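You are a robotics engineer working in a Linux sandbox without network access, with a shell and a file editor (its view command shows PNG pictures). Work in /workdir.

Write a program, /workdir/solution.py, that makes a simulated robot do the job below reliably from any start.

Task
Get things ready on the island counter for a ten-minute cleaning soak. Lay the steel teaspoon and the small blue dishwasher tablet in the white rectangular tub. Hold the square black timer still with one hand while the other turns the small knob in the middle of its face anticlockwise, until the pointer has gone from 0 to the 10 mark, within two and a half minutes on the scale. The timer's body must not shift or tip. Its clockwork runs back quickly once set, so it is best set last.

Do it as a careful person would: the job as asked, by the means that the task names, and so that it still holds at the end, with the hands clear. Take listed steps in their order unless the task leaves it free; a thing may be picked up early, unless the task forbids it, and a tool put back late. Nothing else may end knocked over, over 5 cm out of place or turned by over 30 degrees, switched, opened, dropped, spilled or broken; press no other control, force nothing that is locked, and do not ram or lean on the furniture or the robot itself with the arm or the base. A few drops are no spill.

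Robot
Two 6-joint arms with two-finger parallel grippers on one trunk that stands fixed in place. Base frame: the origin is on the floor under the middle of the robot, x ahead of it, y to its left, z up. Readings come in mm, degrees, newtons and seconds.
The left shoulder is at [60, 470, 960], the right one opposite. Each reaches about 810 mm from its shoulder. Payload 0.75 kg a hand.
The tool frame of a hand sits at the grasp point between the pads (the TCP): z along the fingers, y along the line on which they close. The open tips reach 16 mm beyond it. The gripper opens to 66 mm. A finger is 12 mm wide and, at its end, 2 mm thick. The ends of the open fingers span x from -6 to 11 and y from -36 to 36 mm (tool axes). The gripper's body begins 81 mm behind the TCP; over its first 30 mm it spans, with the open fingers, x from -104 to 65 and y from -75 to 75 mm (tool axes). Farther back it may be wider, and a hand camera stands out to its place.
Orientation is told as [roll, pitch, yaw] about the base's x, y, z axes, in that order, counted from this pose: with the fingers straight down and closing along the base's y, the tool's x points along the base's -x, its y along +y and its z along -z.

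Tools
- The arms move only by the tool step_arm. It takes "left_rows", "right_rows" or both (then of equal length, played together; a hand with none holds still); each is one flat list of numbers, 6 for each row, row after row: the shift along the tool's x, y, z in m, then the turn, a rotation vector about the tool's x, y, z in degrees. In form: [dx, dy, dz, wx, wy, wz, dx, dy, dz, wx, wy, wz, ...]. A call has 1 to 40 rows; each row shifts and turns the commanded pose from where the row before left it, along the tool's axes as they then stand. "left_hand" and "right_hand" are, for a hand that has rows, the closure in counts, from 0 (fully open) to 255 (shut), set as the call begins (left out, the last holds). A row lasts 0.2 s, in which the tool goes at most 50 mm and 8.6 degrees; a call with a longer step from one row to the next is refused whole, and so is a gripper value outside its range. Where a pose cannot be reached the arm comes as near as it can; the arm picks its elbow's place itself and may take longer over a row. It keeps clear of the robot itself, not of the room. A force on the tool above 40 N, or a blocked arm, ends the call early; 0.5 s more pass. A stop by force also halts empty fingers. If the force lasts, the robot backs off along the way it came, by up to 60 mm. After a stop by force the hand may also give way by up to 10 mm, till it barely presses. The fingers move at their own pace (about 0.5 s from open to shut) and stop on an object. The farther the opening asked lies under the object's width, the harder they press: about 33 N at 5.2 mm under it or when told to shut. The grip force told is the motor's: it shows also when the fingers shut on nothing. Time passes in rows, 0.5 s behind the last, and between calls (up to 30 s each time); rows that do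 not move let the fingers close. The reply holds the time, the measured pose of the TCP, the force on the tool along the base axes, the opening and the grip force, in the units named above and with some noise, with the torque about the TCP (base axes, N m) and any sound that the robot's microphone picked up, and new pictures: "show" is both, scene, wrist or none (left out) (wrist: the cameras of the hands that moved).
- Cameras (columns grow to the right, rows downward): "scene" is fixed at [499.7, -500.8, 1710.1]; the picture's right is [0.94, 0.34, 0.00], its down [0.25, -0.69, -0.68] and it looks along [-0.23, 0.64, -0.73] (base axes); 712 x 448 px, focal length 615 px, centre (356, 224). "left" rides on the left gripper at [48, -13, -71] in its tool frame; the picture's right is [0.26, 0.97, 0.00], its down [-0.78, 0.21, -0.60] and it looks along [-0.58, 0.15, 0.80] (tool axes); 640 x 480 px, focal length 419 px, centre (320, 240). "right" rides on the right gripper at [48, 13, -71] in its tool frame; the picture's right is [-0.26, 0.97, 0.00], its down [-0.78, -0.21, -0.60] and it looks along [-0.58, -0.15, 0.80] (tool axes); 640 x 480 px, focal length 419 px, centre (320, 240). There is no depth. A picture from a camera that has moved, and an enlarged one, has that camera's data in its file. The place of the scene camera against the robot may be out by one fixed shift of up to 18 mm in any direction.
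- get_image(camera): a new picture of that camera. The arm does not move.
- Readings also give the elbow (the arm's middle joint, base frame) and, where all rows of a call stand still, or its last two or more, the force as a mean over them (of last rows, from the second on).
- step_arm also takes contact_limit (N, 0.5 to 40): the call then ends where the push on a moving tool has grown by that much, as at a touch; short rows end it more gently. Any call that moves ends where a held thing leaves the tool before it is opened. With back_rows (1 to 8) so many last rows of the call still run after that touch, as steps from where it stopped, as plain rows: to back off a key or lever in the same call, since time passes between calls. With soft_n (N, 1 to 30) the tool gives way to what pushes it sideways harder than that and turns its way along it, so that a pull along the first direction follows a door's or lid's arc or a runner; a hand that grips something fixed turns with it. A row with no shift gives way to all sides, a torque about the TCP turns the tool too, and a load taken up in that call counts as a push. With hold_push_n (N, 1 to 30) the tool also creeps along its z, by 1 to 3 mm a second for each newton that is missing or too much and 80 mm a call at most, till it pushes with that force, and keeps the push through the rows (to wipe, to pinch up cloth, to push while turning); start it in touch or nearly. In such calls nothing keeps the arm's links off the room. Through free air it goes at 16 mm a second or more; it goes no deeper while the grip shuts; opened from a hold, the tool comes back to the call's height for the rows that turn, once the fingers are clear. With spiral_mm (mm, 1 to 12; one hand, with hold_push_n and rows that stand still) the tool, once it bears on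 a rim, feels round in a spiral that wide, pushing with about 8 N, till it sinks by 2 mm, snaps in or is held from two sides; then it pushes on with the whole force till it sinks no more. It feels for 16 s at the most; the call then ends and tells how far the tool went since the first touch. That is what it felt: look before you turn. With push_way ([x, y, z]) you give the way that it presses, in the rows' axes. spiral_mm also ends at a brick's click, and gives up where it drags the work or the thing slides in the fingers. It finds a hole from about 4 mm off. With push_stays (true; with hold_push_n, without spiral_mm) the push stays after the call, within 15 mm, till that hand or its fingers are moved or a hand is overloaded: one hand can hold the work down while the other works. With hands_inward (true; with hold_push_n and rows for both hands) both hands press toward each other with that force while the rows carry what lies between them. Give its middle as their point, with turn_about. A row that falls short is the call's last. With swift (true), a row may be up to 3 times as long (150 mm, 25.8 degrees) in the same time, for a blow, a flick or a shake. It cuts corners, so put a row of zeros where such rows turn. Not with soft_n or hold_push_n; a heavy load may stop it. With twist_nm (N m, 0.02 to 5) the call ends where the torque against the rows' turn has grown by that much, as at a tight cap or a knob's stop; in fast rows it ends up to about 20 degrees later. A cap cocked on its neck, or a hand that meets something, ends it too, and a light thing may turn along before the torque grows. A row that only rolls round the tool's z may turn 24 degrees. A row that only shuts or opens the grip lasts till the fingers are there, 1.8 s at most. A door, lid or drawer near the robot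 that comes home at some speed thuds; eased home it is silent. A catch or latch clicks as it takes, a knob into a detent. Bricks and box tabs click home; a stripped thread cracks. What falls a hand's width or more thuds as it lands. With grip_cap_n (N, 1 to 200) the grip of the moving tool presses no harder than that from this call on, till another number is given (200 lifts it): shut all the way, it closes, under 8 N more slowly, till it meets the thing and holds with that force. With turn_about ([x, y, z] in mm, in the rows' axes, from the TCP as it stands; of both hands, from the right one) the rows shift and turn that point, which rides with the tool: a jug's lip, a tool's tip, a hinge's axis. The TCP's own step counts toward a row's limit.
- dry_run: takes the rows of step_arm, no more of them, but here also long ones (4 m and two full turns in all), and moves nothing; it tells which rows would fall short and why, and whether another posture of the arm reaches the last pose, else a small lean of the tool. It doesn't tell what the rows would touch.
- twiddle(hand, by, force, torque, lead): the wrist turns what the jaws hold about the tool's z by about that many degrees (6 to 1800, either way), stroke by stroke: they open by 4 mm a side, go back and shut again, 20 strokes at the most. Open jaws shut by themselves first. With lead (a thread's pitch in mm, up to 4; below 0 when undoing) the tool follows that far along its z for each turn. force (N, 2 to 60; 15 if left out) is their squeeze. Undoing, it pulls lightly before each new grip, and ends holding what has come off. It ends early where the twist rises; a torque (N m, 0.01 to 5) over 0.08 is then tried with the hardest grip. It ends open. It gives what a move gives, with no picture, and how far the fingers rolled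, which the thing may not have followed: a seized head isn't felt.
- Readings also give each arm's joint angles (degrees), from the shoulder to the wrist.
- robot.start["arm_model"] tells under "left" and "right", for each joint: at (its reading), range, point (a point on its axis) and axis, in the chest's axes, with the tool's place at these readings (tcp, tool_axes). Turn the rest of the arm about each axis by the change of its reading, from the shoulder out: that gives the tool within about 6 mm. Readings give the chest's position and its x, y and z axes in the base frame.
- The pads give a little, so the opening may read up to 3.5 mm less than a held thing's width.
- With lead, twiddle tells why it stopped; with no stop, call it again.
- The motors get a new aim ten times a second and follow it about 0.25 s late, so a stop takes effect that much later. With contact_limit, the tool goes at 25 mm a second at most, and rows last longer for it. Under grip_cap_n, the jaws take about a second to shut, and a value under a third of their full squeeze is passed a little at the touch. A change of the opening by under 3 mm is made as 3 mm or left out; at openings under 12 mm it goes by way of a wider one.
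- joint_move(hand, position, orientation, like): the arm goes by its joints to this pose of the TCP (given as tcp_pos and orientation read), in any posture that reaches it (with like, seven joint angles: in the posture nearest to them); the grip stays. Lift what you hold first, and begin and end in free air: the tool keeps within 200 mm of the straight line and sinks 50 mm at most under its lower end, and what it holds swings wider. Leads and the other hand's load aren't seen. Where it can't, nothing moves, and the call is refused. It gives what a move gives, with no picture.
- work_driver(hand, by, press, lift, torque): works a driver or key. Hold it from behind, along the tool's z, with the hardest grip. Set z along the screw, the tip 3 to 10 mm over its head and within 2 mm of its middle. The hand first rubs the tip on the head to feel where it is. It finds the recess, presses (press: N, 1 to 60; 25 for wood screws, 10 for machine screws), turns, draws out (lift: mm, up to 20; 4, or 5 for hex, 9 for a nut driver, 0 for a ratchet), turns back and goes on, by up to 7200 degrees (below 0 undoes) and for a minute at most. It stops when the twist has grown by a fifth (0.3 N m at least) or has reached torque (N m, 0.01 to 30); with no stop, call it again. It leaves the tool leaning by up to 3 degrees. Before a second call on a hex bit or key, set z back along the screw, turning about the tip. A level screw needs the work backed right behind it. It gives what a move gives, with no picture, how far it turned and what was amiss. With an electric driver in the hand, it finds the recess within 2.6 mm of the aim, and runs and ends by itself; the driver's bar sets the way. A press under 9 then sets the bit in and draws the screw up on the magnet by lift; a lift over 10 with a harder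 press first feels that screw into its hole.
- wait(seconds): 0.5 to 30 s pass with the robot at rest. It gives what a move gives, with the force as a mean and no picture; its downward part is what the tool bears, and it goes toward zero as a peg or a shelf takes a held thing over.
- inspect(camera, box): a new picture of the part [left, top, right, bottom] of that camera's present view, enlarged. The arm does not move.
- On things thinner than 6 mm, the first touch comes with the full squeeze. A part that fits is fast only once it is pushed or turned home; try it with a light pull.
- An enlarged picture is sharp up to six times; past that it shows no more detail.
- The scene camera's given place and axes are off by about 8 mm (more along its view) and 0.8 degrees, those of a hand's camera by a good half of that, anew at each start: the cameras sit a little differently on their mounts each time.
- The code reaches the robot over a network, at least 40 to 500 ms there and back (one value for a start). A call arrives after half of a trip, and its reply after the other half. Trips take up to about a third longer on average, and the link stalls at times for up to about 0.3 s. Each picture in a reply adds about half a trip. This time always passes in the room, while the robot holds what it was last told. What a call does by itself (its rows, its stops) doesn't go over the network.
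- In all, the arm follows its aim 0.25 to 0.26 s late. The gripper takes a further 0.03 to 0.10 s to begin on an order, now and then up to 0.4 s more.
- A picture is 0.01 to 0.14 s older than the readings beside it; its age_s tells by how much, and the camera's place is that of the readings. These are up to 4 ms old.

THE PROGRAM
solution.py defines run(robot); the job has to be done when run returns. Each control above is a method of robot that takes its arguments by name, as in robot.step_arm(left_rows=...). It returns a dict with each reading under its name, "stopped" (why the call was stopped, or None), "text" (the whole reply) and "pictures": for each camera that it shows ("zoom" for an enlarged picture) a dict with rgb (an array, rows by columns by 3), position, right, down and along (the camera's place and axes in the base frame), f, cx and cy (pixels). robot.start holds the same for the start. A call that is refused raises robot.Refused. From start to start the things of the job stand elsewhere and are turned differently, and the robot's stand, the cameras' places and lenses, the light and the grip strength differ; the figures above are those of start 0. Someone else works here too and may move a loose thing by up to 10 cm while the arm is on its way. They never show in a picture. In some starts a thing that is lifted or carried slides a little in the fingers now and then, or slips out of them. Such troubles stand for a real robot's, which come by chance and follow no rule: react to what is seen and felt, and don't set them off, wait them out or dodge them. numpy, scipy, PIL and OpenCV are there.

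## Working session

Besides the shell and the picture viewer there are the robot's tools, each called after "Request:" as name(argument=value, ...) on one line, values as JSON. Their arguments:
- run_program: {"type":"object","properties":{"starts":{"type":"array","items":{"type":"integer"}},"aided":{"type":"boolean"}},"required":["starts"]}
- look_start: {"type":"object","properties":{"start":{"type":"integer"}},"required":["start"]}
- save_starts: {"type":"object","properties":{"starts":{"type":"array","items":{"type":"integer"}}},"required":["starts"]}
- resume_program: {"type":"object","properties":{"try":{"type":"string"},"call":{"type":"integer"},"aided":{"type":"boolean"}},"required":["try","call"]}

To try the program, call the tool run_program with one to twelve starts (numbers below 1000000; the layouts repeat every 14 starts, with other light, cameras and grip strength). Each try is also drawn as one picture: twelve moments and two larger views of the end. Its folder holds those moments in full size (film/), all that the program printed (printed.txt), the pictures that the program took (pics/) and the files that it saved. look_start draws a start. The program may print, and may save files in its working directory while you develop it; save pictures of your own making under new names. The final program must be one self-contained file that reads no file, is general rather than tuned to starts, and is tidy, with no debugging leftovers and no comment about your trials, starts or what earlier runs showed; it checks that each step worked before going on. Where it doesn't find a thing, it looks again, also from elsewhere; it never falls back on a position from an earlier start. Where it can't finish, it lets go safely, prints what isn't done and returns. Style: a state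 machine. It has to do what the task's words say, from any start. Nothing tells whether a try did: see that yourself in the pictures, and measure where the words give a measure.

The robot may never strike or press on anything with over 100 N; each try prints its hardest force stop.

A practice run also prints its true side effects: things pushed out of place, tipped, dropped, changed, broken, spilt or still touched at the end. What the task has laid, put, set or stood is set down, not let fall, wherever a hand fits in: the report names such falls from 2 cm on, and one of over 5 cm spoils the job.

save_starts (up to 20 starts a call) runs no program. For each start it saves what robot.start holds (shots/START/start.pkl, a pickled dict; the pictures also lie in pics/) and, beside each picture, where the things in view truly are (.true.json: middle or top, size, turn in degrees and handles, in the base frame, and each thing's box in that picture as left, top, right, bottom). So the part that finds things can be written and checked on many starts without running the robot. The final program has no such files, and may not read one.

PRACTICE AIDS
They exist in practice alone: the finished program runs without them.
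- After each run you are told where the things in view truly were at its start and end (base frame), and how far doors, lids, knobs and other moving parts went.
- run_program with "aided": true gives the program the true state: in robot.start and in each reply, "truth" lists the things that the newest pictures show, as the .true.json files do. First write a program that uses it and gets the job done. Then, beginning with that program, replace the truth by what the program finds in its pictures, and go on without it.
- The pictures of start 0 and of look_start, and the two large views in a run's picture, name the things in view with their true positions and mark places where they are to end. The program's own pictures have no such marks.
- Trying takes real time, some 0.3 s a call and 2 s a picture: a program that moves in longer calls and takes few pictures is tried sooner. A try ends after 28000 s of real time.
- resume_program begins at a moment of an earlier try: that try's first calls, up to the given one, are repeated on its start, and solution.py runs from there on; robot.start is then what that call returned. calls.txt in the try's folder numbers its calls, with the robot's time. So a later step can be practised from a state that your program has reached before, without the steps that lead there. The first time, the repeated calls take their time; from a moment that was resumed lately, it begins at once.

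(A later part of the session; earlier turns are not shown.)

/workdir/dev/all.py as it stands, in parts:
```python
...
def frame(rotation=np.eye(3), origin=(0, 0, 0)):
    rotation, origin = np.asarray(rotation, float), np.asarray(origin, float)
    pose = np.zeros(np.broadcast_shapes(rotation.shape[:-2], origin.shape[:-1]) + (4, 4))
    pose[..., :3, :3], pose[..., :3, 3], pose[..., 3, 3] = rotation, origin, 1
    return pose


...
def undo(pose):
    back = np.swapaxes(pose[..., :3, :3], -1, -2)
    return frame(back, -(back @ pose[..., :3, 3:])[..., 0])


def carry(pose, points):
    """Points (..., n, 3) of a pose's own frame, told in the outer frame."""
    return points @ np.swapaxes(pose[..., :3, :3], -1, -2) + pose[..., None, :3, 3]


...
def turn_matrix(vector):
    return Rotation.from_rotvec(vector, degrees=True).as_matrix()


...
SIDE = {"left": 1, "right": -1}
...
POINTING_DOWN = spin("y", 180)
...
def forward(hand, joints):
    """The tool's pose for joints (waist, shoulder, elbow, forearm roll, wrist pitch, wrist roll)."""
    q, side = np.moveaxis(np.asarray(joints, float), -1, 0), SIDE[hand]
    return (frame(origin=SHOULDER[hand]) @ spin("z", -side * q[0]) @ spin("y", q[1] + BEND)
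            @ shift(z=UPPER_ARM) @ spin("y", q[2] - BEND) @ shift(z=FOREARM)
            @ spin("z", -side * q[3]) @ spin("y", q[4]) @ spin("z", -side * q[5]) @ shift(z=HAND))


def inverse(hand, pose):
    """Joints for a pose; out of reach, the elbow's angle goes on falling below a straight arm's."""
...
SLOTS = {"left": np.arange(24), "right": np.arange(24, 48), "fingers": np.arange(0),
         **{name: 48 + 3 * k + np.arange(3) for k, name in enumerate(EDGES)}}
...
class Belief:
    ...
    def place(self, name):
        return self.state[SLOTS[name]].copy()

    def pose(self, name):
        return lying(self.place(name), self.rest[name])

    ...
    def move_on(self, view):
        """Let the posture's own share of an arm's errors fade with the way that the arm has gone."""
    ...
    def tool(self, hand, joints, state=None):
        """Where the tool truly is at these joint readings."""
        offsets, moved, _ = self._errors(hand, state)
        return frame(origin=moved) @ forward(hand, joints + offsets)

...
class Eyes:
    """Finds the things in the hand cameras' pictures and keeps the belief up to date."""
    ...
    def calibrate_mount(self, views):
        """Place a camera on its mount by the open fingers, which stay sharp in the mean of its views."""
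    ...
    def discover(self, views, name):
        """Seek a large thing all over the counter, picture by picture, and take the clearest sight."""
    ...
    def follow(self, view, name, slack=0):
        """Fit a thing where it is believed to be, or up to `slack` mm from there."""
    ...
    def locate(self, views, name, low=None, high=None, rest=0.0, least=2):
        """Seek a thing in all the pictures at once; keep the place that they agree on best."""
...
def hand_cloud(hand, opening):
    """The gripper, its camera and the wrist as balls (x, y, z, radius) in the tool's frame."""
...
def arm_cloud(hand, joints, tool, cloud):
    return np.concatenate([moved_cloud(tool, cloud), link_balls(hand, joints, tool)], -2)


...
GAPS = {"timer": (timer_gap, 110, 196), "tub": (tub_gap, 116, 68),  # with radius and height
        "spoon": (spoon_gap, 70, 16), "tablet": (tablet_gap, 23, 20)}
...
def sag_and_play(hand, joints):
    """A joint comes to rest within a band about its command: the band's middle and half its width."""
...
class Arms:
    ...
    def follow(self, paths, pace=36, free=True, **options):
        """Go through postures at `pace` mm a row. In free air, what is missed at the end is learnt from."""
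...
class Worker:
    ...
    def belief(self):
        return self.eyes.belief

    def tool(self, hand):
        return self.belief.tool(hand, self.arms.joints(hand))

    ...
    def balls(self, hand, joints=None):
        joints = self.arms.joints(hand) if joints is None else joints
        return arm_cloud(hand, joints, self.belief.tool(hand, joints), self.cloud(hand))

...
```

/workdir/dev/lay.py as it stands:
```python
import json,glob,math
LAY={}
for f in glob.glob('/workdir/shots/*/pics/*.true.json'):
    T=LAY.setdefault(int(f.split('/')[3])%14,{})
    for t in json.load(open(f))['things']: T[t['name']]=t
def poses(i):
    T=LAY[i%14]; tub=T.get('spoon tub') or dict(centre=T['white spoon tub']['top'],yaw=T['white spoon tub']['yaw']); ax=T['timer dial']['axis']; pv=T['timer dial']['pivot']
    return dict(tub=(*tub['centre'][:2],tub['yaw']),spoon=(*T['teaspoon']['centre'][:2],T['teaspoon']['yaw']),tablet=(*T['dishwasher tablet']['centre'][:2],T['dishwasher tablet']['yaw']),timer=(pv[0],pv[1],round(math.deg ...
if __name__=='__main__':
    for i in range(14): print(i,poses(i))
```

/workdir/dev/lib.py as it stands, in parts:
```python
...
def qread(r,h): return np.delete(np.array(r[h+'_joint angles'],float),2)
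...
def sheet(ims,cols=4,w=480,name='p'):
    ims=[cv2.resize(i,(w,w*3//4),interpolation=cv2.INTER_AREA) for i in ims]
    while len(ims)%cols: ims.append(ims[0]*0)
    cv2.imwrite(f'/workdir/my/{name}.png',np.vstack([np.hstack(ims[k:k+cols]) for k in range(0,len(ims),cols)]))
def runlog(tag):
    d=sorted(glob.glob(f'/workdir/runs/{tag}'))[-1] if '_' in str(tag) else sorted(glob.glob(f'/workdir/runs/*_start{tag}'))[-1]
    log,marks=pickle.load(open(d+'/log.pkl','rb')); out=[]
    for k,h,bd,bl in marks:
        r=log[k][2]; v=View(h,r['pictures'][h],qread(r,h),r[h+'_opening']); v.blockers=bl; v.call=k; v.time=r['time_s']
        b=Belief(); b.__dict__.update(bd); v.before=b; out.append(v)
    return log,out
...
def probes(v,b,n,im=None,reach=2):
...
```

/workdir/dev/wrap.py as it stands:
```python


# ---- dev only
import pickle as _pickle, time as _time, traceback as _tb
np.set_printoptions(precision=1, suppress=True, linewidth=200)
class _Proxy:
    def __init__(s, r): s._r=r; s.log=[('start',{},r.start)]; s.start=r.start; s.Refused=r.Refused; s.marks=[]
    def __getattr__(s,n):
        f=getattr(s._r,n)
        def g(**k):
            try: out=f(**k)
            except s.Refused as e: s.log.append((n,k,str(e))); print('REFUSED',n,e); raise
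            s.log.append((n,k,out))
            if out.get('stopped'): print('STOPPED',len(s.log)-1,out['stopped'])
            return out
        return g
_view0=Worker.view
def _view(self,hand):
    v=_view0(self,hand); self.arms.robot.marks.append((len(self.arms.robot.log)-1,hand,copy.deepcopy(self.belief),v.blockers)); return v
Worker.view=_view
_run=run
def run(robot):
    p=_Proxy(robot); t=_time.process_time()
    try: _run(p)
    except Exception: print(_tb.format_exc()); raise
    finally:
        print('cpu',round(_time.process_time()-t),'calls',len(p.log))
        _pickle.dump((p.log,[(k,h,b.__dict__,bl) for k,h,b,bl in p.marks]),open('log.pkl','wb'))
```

View /workdir/my/p.png

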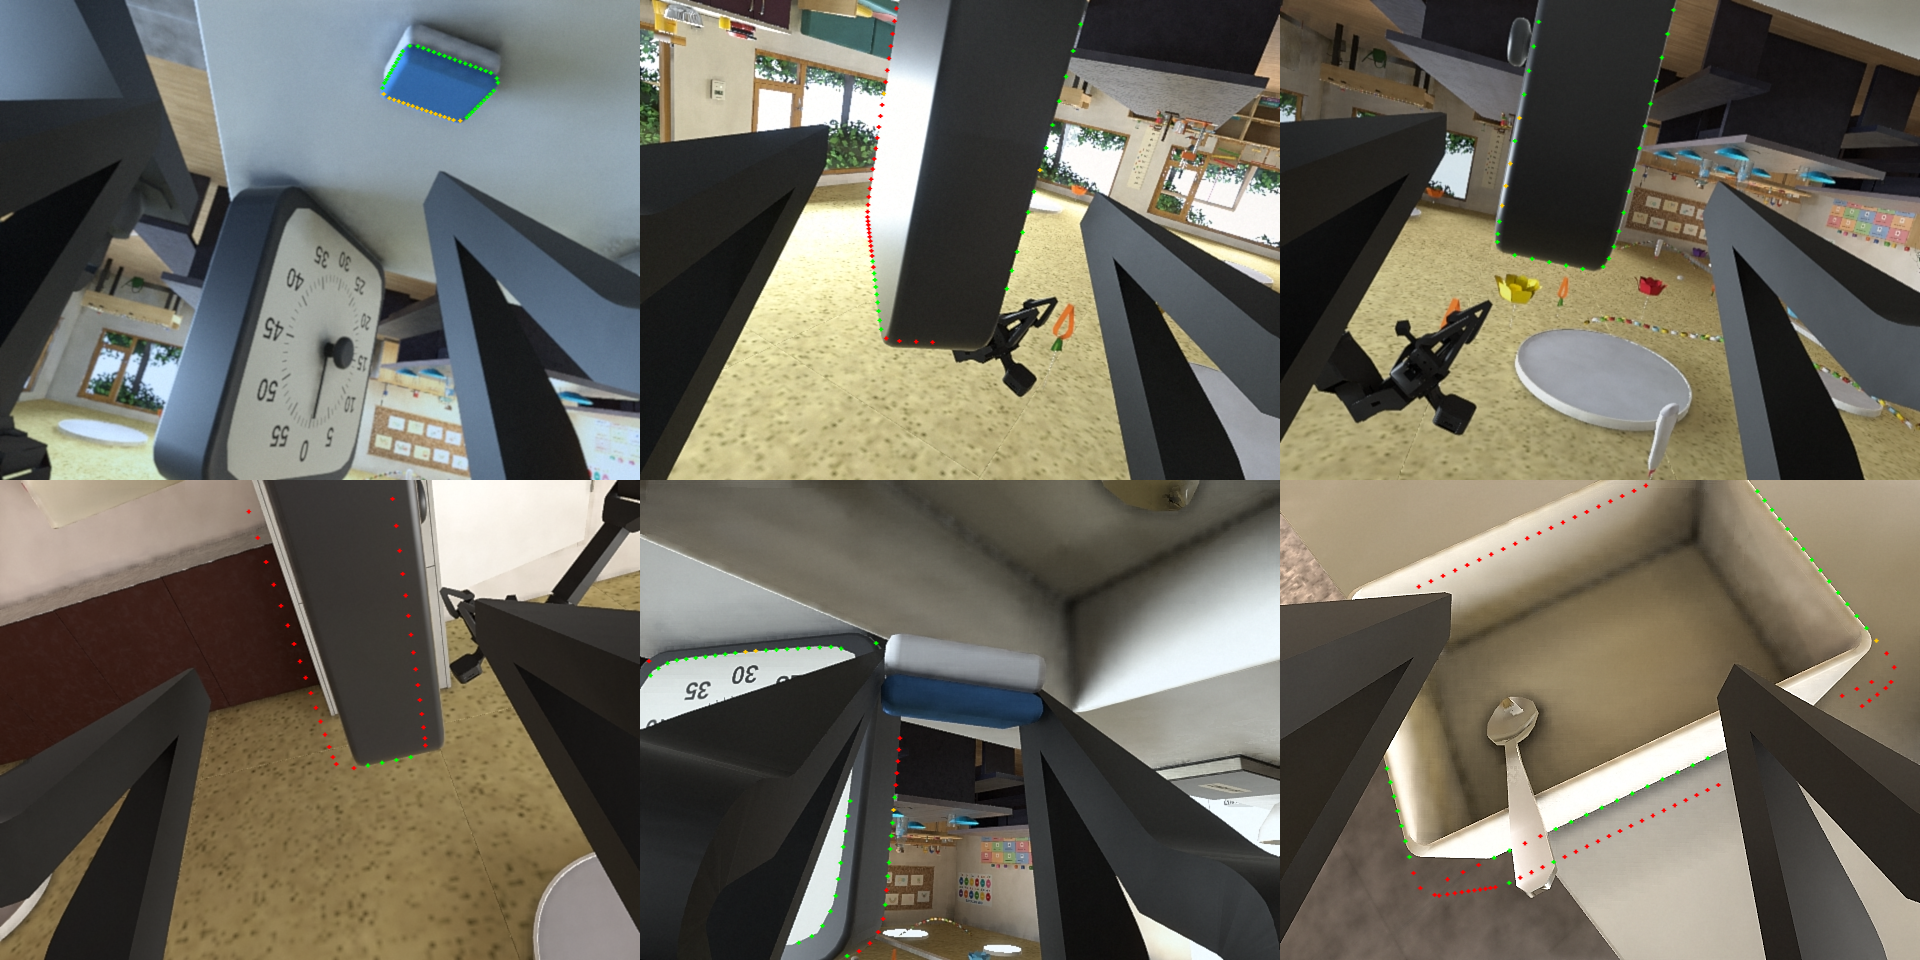

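View /workdir/runs/013_start1/film.png

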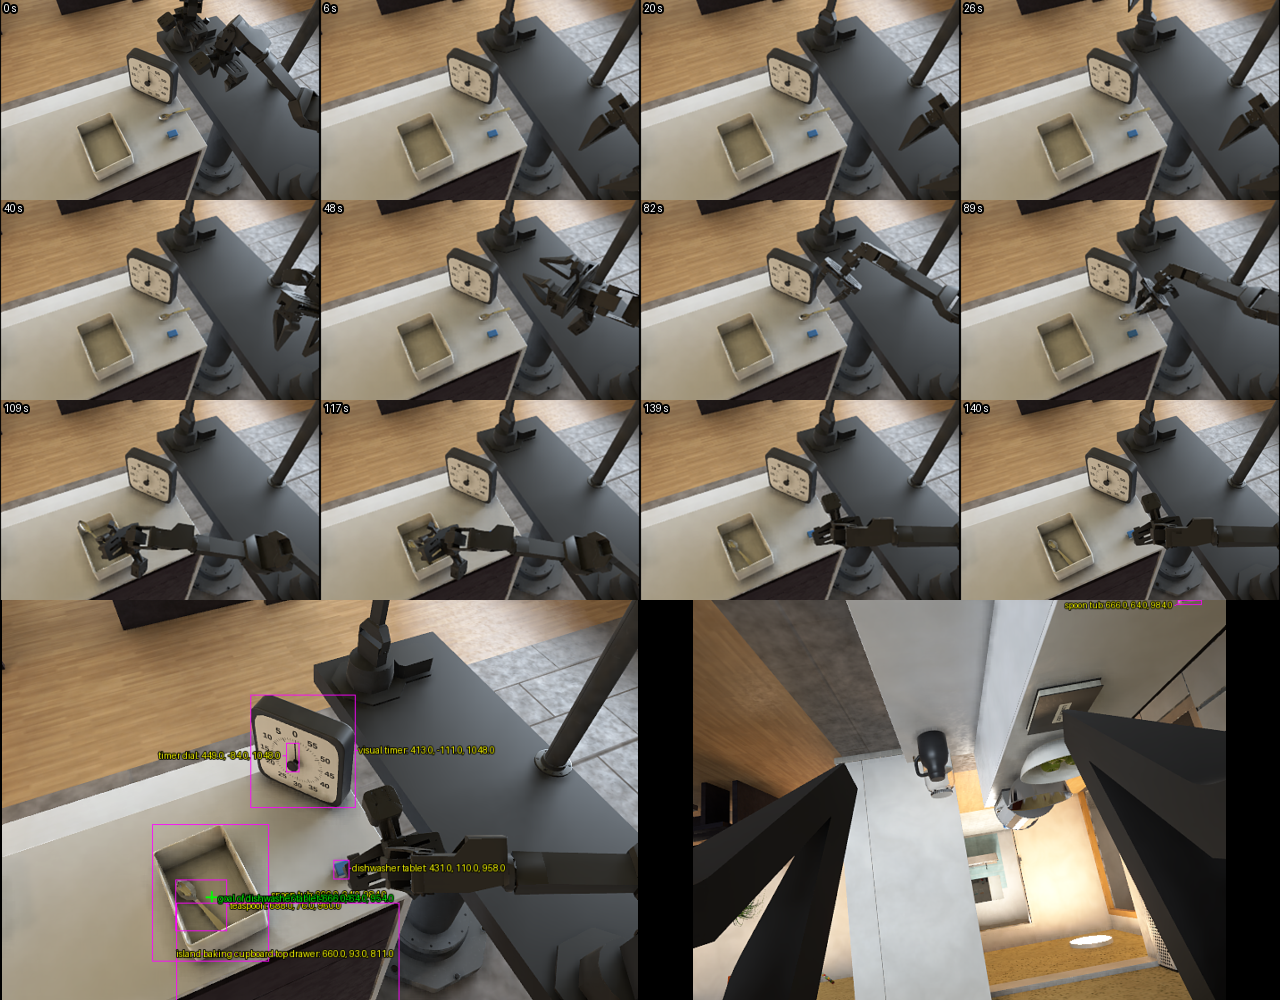

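```bash
cd /workdir/dev; ls ../runs/013_start1/film; cat ../runs/013_start1/calls.txt | sed -n 22,34p; python - <<'E'
from lib import *
fs=sorted(glob.glob('/workdir/runs/013_start1/film/*'))
ims=[cv2.imread(f) for f in fs]; print(ims[0].shape)
H,W=ims[0].shape[:2]
box=(slice(int(H*.2),int(H*.58)),slice(int(W*.36),int(W*.62)))
for f,i in zip(fs,ims):
    if i.shape==ims[0].shape: print(f[-14:], cv2.phaseCorrelate(np.float32(ims[3][box].mean(2)),np.float32(i[box].mean(2))))
cv2.imwrite('/workdir/my/p.png',np.vstack([np.hstack(ims[6:8]),np.hstack(ims[8:10])]))
E
cat > gaps.py <<'E'
from lib import *
log,V=runlog(sys.argv[1]); s=int(sys.argv[1].split('start')[-1])
cmd={h:forward(h,qread(log[0][2],h)) for h in SIDE}; last=log[0][2]
for k,(n,a,r) in enumerate(log):
    if n=='joint_move':
        cmd[a['hand']]=frame(Rotation.from_euler('xyz',a['orientation'],degrees=True).as_matrix()@POINTING_DOWN[:3,:3],a['position'])
    if n!='step_arm' or isinstance(r,str): continue
    b=([v.before for v in V[8:] if v.call>=k] or [V[-1].before])[0]
    for h in SIDE:
        if h+'_rows' not in a: continue
        P=[]
        for row in np.reshape(a[h+'_rows'],(-1,6)):
            cmd[h]=cmd[h]@frame(turn_matrix(row[3:]),row[:3]*1000); P.append(cmd[h])
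        q=inverse(h,np.array(P)); q=q+sag_and_play(h,q)[0]
        if r['stopped']: cmd[h]=forward(h,qread(r,h))
        if len(P)>1 and k>=int(sys.argv[2]):
            T=b.tool(h,q); balls=arm_cloud(h,q,T,hand_cloud(h,r[h+'_opening'])); o=''
            for n2 in b.rest:
                g=GAPS[n2][0](carry(undo(b.pose(n2)),balls.reshape(-1,4)[:,:3]))-balls.reshape(-1,4)[:,3]
                if g.min()<30: i=g.argmin(); o+=f' {n2} {g.min():.0f} row {i//balls.shape[1]} at {carry(undo(T[i//balls.shape[1]]),balls.reshape(-1,4)[i:i+1,:3])[0].round()}'
            print(k,r['time_s'],h,len(P),'q',qread(r,h),'miss',qread(r,h)-q[-1],'F',np.round(r[h+'_ft_force']),o)
E
python gaps.py 1 23
```

```text
00_0s.png
01_6s.png
02_20s.png
03_26s.png
04_40s.png
05_48s.png
06_82s.png
07_89s.png
08_109s.png
09_117s.png
10_139s.png
11_140s.png
22 57.2 s step_arm
23 81.7 s step_arm
24 84.2 s step_arm
25 85.0 s step_arm
26 86.0 s step_arm
27 88.6 s step_arm
28 90.4 s step_arm
29 92.7 s step_arm
30 102.4 s step_arm
31 109.3 s step_arm
32 110.1 s step_arm
33 112.9 s step_arm
34 113.9 s step_arm
(400, 640, 3)
film/00_0s.png ((-0.013632263393660082, -0.008266643130411921), 0.9801362897621261)
film/01_6s.png ((0.0002179054783795209, 0.00795030831309873), 0.999851972113053)
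ilm/02_20s.png ((0.004185953136811804, 0.006071449257547101), 0.9999694023529688)
ilm/03_26s.png ((0.0, 0.0), 1.0)
ilm/04_40s.png ((0.001773745079759692, 0.009526989439123668), 1.001745499206914)
ilm/05_48s.png ((0.00033362499897293674, 0.004332547258471209), 1.0004718935489654)
ilm/06_82s.png ((0.032537885323549176, -0.007942756384977656), 0.7640174462397893)
ilm/07_89s.png ((-0.9669864954757941, -0.37212518343811496), 0.5561509325769213)
lm/08_109s.png ((-0.9827986946106222, -0.35482991193697444), 0.7001726321379343)
lm/09_117s.png ((-0.9788457617769382, -0.3623965000360414), 0.6990095398161147)
lm/10_139s.png ((-1.0967484390505007, -0.40668494490363116), 0.6202618262502883)
lm/11_140s.png ((-2.053207796275828, -0.9052723180739832), 0.8674249051676857)
23 81.7 left 40 q [ 67.6  19.6  66.4 -32.9  77.7 -77.5] miss [-0.2 -1.   0.2  0.1  0.2  0.2] F [-7. 18. -9.]  timer 12 row 39 at [-22.  58. -35.]
24 84.2 left 10 q [  69.3   25.6   66.3  -37.6   76.8 -110.2] miss [ 0.  -0.1 -0.  -0.  -0.1 -0.1] F [ 2. -6.  2.]  timer -5 row 5 at [ 22.  60. -44.]
27 88.6 left 10 q [  69.6   27.7   76.8  -40.3   67.4 -101.3] miss [ 0.  -0.1  0.  -0.3 -0.3  0.1] F [ 2. -5. -0.]  timer 9 row 0 at [ 25.  43. -52.]
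29 92.7 left 9 q [  69.3   25.7   66.9  -37.4   77.3 -109.4] miss [-0.2 -0.   0.4  0.3 -0.1 -0.1] F [ 2. -7.  1.]  timer 19 row 2 at [ 12.  70. -78.]
30 102.4 left 40 q [43.3 19.8 63.9  5.  71.3 27.8] miss [ 0.  -0.9  0.4 -0.1 -0.2 -0.4] F [-14.  12.  -8.]  timer 22 row 26 at [ -98.  -16. -102.]
31 109.3 left 31 q [ 28.8  43.4  37.   14.8  41.5 129.6] miss [ 0.1  0.3 -0.7 -0.1 -0.1  0.4] F [18. -9.  7.] 
33 112.9 left 11 q [ 28.9  54.4  25.   11.3  54.4 133.4] miss [ 0.1  0.7 -2.3 -0.4  1.3  0.3] F [-22.  11.  -6.]  tub -6 row 8 at [-15.  35. -78.]
35 116.7 left 11 q [ 28.4  43.7  36.8  15.3  41.9 128.8] miss [-0.2  0.6 -1.   0.3  0.3 -0.3] F [-9.  5. -6.]  tub 12 row 0 at [-27.  36. -52.]
36 125.5 left 40 q [ 36.6  36.8  47.3 -21.4  43.4 -95.9] miss [-0.1  1.5 -0.6 -0.1  0.1  0.4] F [ 20. -16.   4.] 
37 128.5 left 12 q [  38.2   35.5   49.3  -28.1   43.2 -142. ] miss [ 0.1  0.3 -0.6  0.3  0.1 -0.2] F [ 8. -7.  4.] 
39 138.8 left 24 q [ 30.1   9.5  89.6  36.   69.7 -74.9] miss [ 0.   0.1 -0.3 -0.2  0.2 -0.1] F [ 4. -3.  2.] 
```

View /workdir/my/p.png

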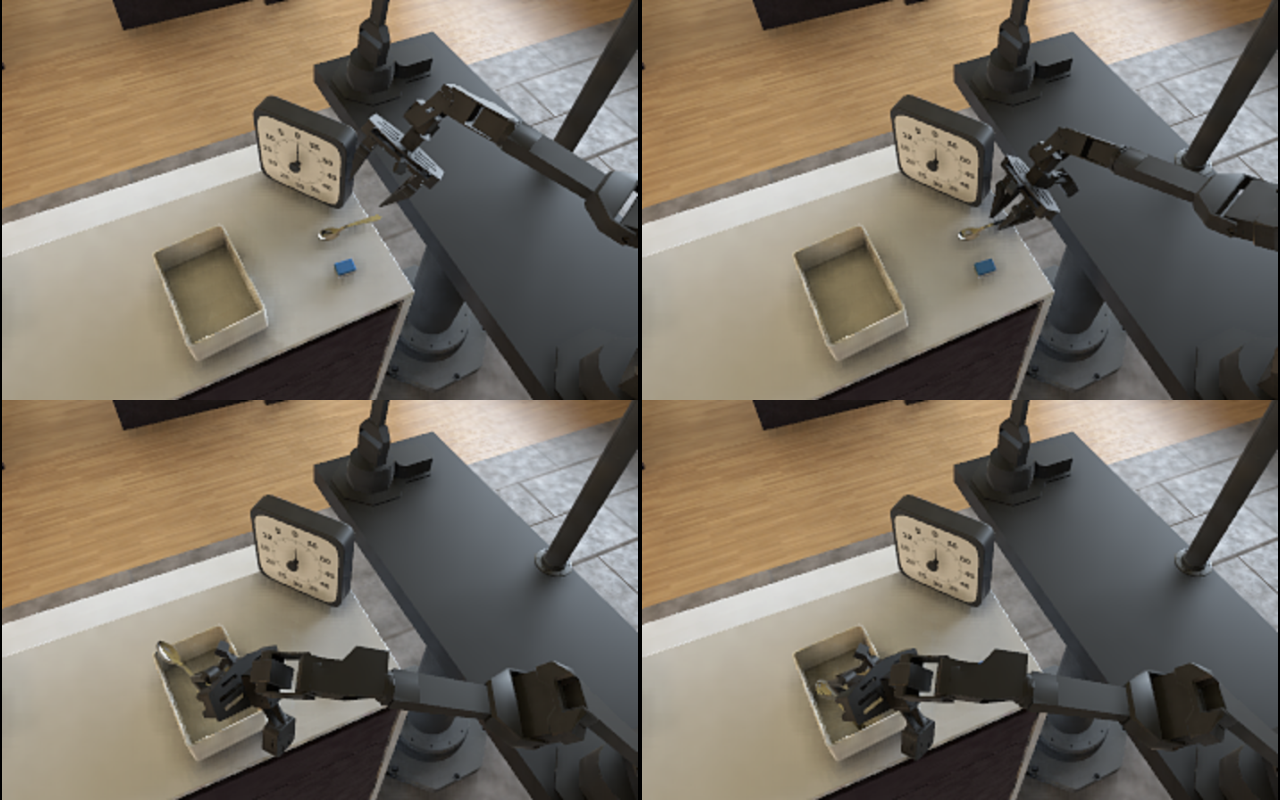

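```bash
cd /workdir/dev; export OMP_NUM_THREADS=1 OPENBLAS_NUM_THREADS=1; cat > t5.py <<'E'
from lib import *
s=sys.argv[1]
log,V=runlog(s); V=V[:8]; E=Eyes()
views={h:[v for v in V if v.hand==h] for h in SIDE}
for h in SIDE: E.calibrate_mount(views[h])
V=[views[hand][k] for k in (3, 2, 1, 0) for hand in SIDE]
print(E.belief.state[18:24],E.belief.state[42:48])
print(E.discover(V,'tub'),E.belief.place('tub'))
ims=[]
for v in V:
    E.belief.move_on(v); f=E.follow(v,'tub',50); print(v.hand,f[1:],f.good,E.belief.place('tub'),E.belief.state[SLOTS[v.hand]][:9]); ims.append(probes(v,f.belief,'tub'))
for n in ('timer','tablet','spoon'):
    print(n,E.locate(V,n),E.belief.place(n),E.belief.state[:9],E.belief.state[24:33])
    for v,im in zip(V,ims): probes(v,E.belief,n,im)
sheet(ims)
E
python t5.py 013_start5
```

```text
[-2.   2.2  0.8 -0.1 -0.1  0.2] [-0.7 -3.4  0.7  0.2  0.  -0.2]
True [720.5 173.1  73.9]
left (170, 175, 1.3724254862032366) True [728.6 173.5  74.2] [ 0.  -0.2 -0.1 -0.6 -1.5 -0.5 -0.3 -0.   2.4]
right (115, 176, 2.7412947520235593) False [728.6 173.5  74.2] [0. 0. 0. 0. 0. 0. 0. 0. 0.]
left (109, 115, 0.7387584484244855) True [730.6 174.9  74.6] [ 0.  -0.  -0.  -0.9 -1.8 -0.1 -0.3 -0.   3.2]
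right (124, 176, 3.9722253344062186) False [730.6 174.9  74.6] [0. 0. 0. 0. 0. 0. 0. 0. 0.]
left (15, 15, 2.532705875108968) False [730.6 174.9  74.6] [ 0.  -0.  -0.  -0.9 -1.8 -0.1 -0.3 -0.   3.2]
right (36, 109, 3.715549239697498) False [730.6 174.9  74.6] [0. 0. 0. 0. 0. 0. 0. 0. 0.]
left (72, 80, 1.224231089429086) True [729.3 173.3  74.7] [ 0.  -0.1 -0.1 -0.6 -1.8 -0.1 -0.3 -0.   2.9]
right (0, np.int64(0), 0.0) False [729.3 173.3  74.7] [0. 0. 0. 0. 0. 0. 0. 0. 0.]
timer True [581.2 -19.8 180. ] [ 0.   0.1  0.  -0.7 -2.2 -0.1 -0.8  0.1  2.6] [0. 0. 0. 0. 0. 0. 0. 0. 0.]
tablet True [522.9 -60.1   1.1] [ 0.   0.1  0.  -0.7 -2.2 -0.  -0.1  0.6  2.6] [ 0.  -0.  -0.   0.7  0.7  0.2 -1.3 -1.   0.4]
spoon True [480.5  29.8  41.8] [ 0.1  0.1  0.  -0.7 -2.2 -0.  -0.7  1.1  2.5] [ 0.1 -0.  -0.   0.8  1.2  0.2  0.3 -1.   0.5]
```

View /workdir/my/p.png

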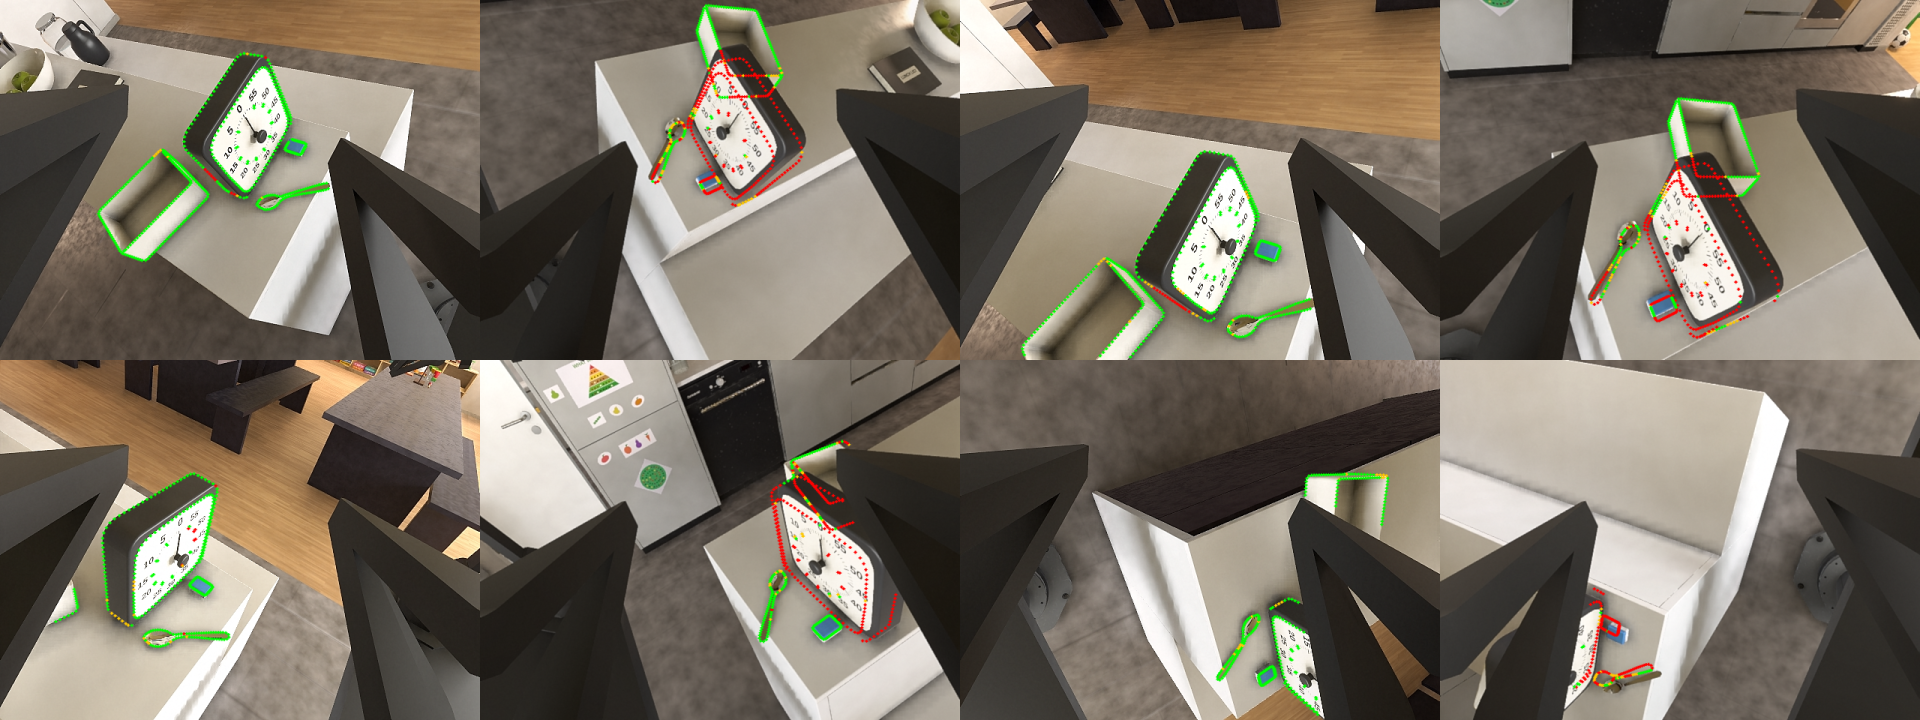

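View /workdir/my/p.png

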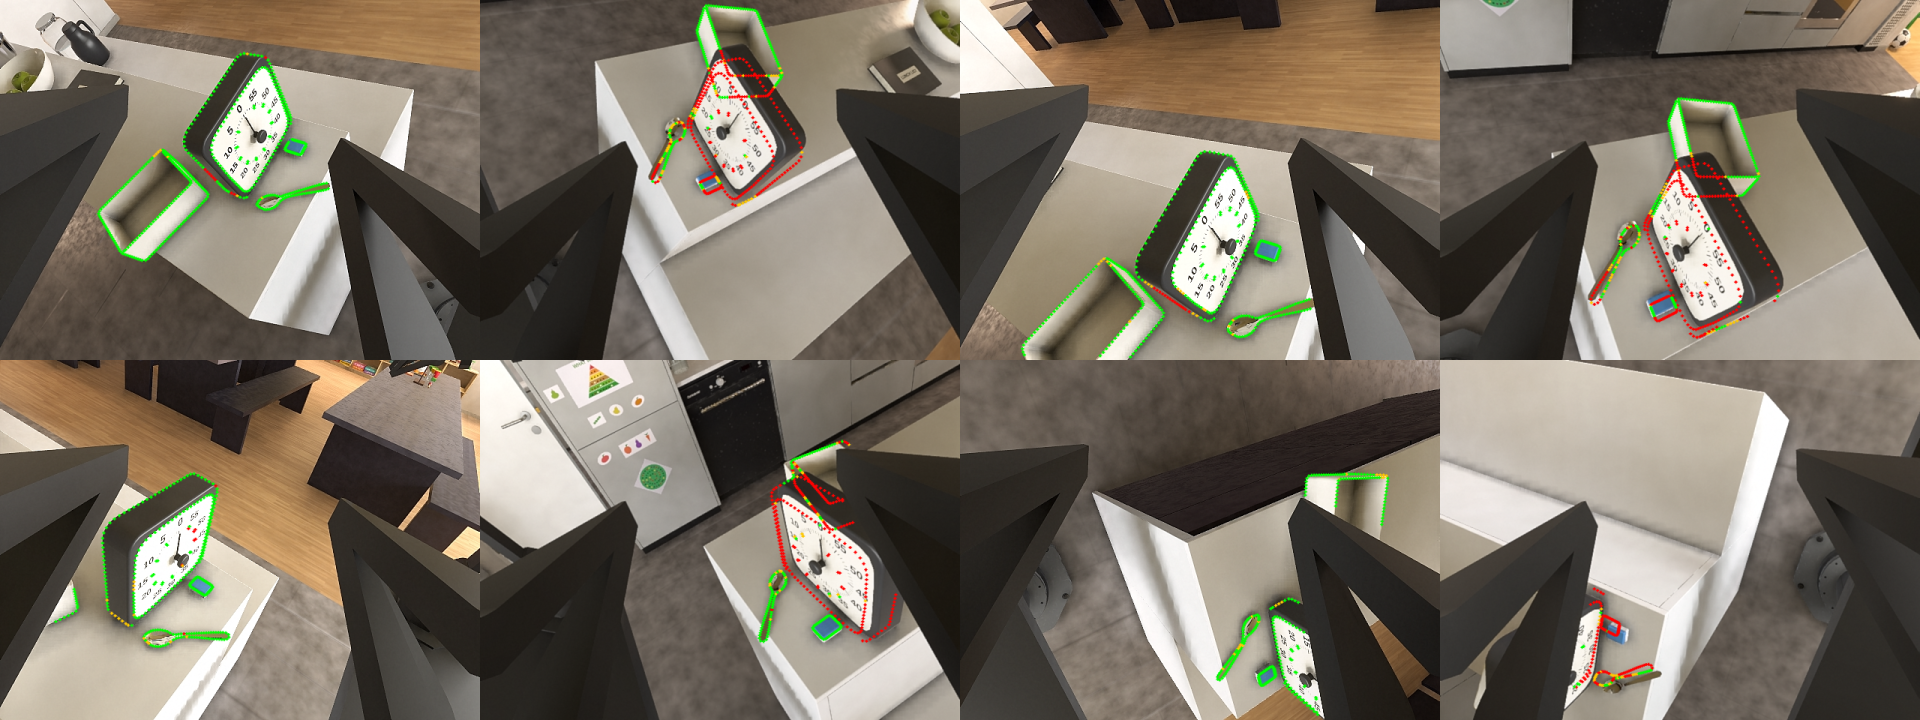

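```bash
cd /workdir && ls && ls src dev my | head -100 && wc -l src/* && cat build.sh && cat src/p1_geometry.py
```

```text
build.sh
dev
my
pics
runs
shots
solution.py
src
start0
dev:
all.py
base.py
cal.py
cal2.py
calib.pkl
dims.py
dims2.py
dims3.py
e1.py
e2.py
e3.py
e4.py
e5.py
e6.py
e7.py
e8.py
fing.py
fit0.py
gaps.py
lay.py
lib.py
mos.py
ortho.py
play.py
reach.py
show.py
t.py
t1.py
t2.py
t3.py
t4.py
t5.py
v.py
v2.py
views.py
wrap.py

my:
all_left.png
all_right.png
all_scene.png
face13.png
face7.png
fit19.png
fit33.png
fit5.png
g1.png
g2.png
p.png
s140.png
s141.png
s142.png
s143.png
s144.png
s145.png
s146.png
s147.png
s148.png
s149.png
s150.png
s151.png
s152.png
s153.png
src_v1

src:
p1_geometry.py
p2_shapes.py
p3_vision.py
p4_eyes.py
p5_plan.py
p6_arms.py
p7_skills.py
p8_job.py
  123 src/p1_geometry.py
  185 src/p2_shapes.py
  271 src/p3_vision.py
  182 src/p4_eyes.py
  387 src/p5_plan.py
  116 src/p6_arms.py
   99 src/p7_skills.py
  174 src/p8_job.py
 1537 total
#!/bin/bash
cd /workdir
if [ "$1" = final ]; then cat src/p*.py > solution.py; else cat src/p*.py dev/wrap.py $1 > solution.py; fi
python -m pyflakes solution.py 2>/dev/null | head; python -c "import ast;ast.parse(open('/workdir/solution.py').read())"; wc -l solution.py
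"""Lay the teaspoon and the dishwasher tablet in the tub, then set the timer to ten minutes.

Lengths are in mm and angles in degrees; poses are 4 x 4 matrices. The hand cameras find the
things by their edges, and the same edges calibrate the arms. The job itself is the state machine
`Job` at the end of the file.
"""
import copy
from collections import namedtuple

import cv2
import numpy as np
from scipy.spatial import cKDTree
from scipy.spatial.transform import Rotation

# ------------------------------------------------------------------------------------ geometry

X, Y, Z = np.eye(3)


def frame(rotation=np.eye(3), origin=(0, 0, 0)):
    rotation, origin = np.asarray(rotation, float), np.asarray(origin, float)
    pose = np.zeros(np.broadcast_shapes(rotation.shape[:-2], origin.shape[:-1]) + (4, 4))
    pose[..., :3, :3], pose[..., :3, 3], pose[..., 3, 3] = rotation, origin, 1
    return pose


def shift(x=0, y=0, z=0):
    return frame(origin=np.stack(np.broadcast_arrays(x, y, z), -1))


def spin(axis, degrees):
    """The pose that turns about a coordinate axis, given as 'x', 'y' or 'z'."""
    angle = np.radians(degrees)
    i, j = {"x": (1, 2), "y": (2, 0), "z": (0, 1)}[axis]
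    pose = np.tile(np.eye(4), np.shape(angle) + (1, 1))
    pose[..., i, i] = pose[..., j, j] = np.cos(angle)
    pose[..., j, i], pose[..., i, j] = np.sin(angle), -np.sin(angle)
    return pose


def undo(pose):
    back = np.swapaxes(pose[..., :3, :3], -1, -2)
    return frame(back, -(back @ pose[..., :3, 3:])[..., 0])


def carry(pose, points):
    """Points (..., n, 3) of a pose's own frame, told in the outer frame."""
    return points @ np.swapaxes(pose[..., :3, :3], -1, -2) + pose[..., None, :3, 3]


def length(vectors):
    return np.linalg.norm(vectors, axis=-1)


def unit(vectors):
    return vectors / (length(vectors)[..., None] + 1e-12)


def wrap(angle, period=360):
    return (angle + period / 2) % period - period / 2


def turn_vector(pose):
    return Rotation.from_matrix(pose[..., :3, :3]).as_rotvec(degrees=True)


def turn_matrix(vector):
    return Rotation.from_rotvec(vector, degrees=True).as_matrix()


def blend(start, end, fractions):
    """Poses on the straight way from one pose to another."""
    step, part = undo(start) @ end, np.asarray(fractions, float)[:, None]
    return start @ frame(turn_matrix(part * turn_vector(step)), part * step[:3, 3])


# ---------------------------------------------------------------------------------- kinematics

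SIDE = {"left": 1, "right": -1}
OTHER = {"left": "right", "right": "left"}
SHOULDER = {hand: np.array([60.0, 470.0 * side, 960.0]) for hand, side in SIDE.items()}
UPPER_ARM, FOREARM, HAND, BEND = 305.85, 300.0, 199.8, 11.227
POINTING_DOWN = spin("y", 180)
FULL_OPENING = 66.0


def forward(hand, joints):
    """The tool's pose for joints (waist, shoulder, elbow, forearm roll, wrist pitch, wrist roll)."""
    q, side = np.moveaxis(np.asarray(joints, float), -1, 0), SIDE[hand]
    return (frame(origin=SHOULDER[hand]) @ spin("z", -side * q[0]) @ spin("y", q[1] + BEND)
            @ shift(z=UPPER_ARM) @ spin("y", q[2] - BEND) @ shift(z=FOREARM)
            @ spin("z", -side * q[3]) @ spin("y", q[4]) @ spin("z", -side * q[5]) @ shift(z=HAND))


def inverse(hand, pose):
    """Joints for a pose; out of reach, the elbow's angle goes on falling below a straight arm's."""
    side = SIDE[hand]
    wrist = pose[..., :3, 3] - HAND * pose[..., :3, 2] - SHOULDER[hand]
    cosine = (length(wrist) ** 2 - UPPER_ARM ** 2 - FOREARM ** 2) / (2 * UPPER_ARM * FOREARM)
    fold = np.arccos(np.clip(cosine, -1, 1))
    lean = (np.arctan2(length(wrist[..., :2]), wrist[..., 2])
            - np.arctan2(FOREARM * np.sin(fold), UPPER_ARM + FOREARM * np.cos(fold)))
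    waist = np.arctan2(wrist[..., 1], wrist[..., 0])
    m = spin("y", -np.degrees(lean + fold)) @ spin("z", -np.degrees(waist)) @ pose
    joints = np.degrees(np.stack([
        -side * waist, lean, fold - np.maximum(cosine - 1, 0),
        -side * np.arctan2(m[..., 1, 2], m[..., 0, 2]), np.arccos(np.clip(m[..., 2, 2], -1, 1)),
        -side * np.arctan2(m[..., 2, 1], -m[..., 2, 0])], -1))
    return joints + [0, -BEND, BEND, 0, 0, 0]


def elbow_place(hand, joints):
    q = np.moveaxis(np.asarray(joints, float), -1, 0)
    return SHOULDER[hand] + UPPER_ARM * (spin("z", -SIDE[hand] * q[0]) @ spin("y", q[1] + BEND))[..., :3, 2]


def camera_mount(hand):
    """The hand camera's nominal pose in the tool's frame; its axes are right, down and along."""
    side = SIDE[hand]
    right, along = unit(np.array([[0.2614 * side, 0.9652, 0], [-0.5755, 0.1559 * side, 0.8028]]))
    return frame(np.column_stack([right, np.cross(along, right), along]), [48.3, -13 * side, -71])
```

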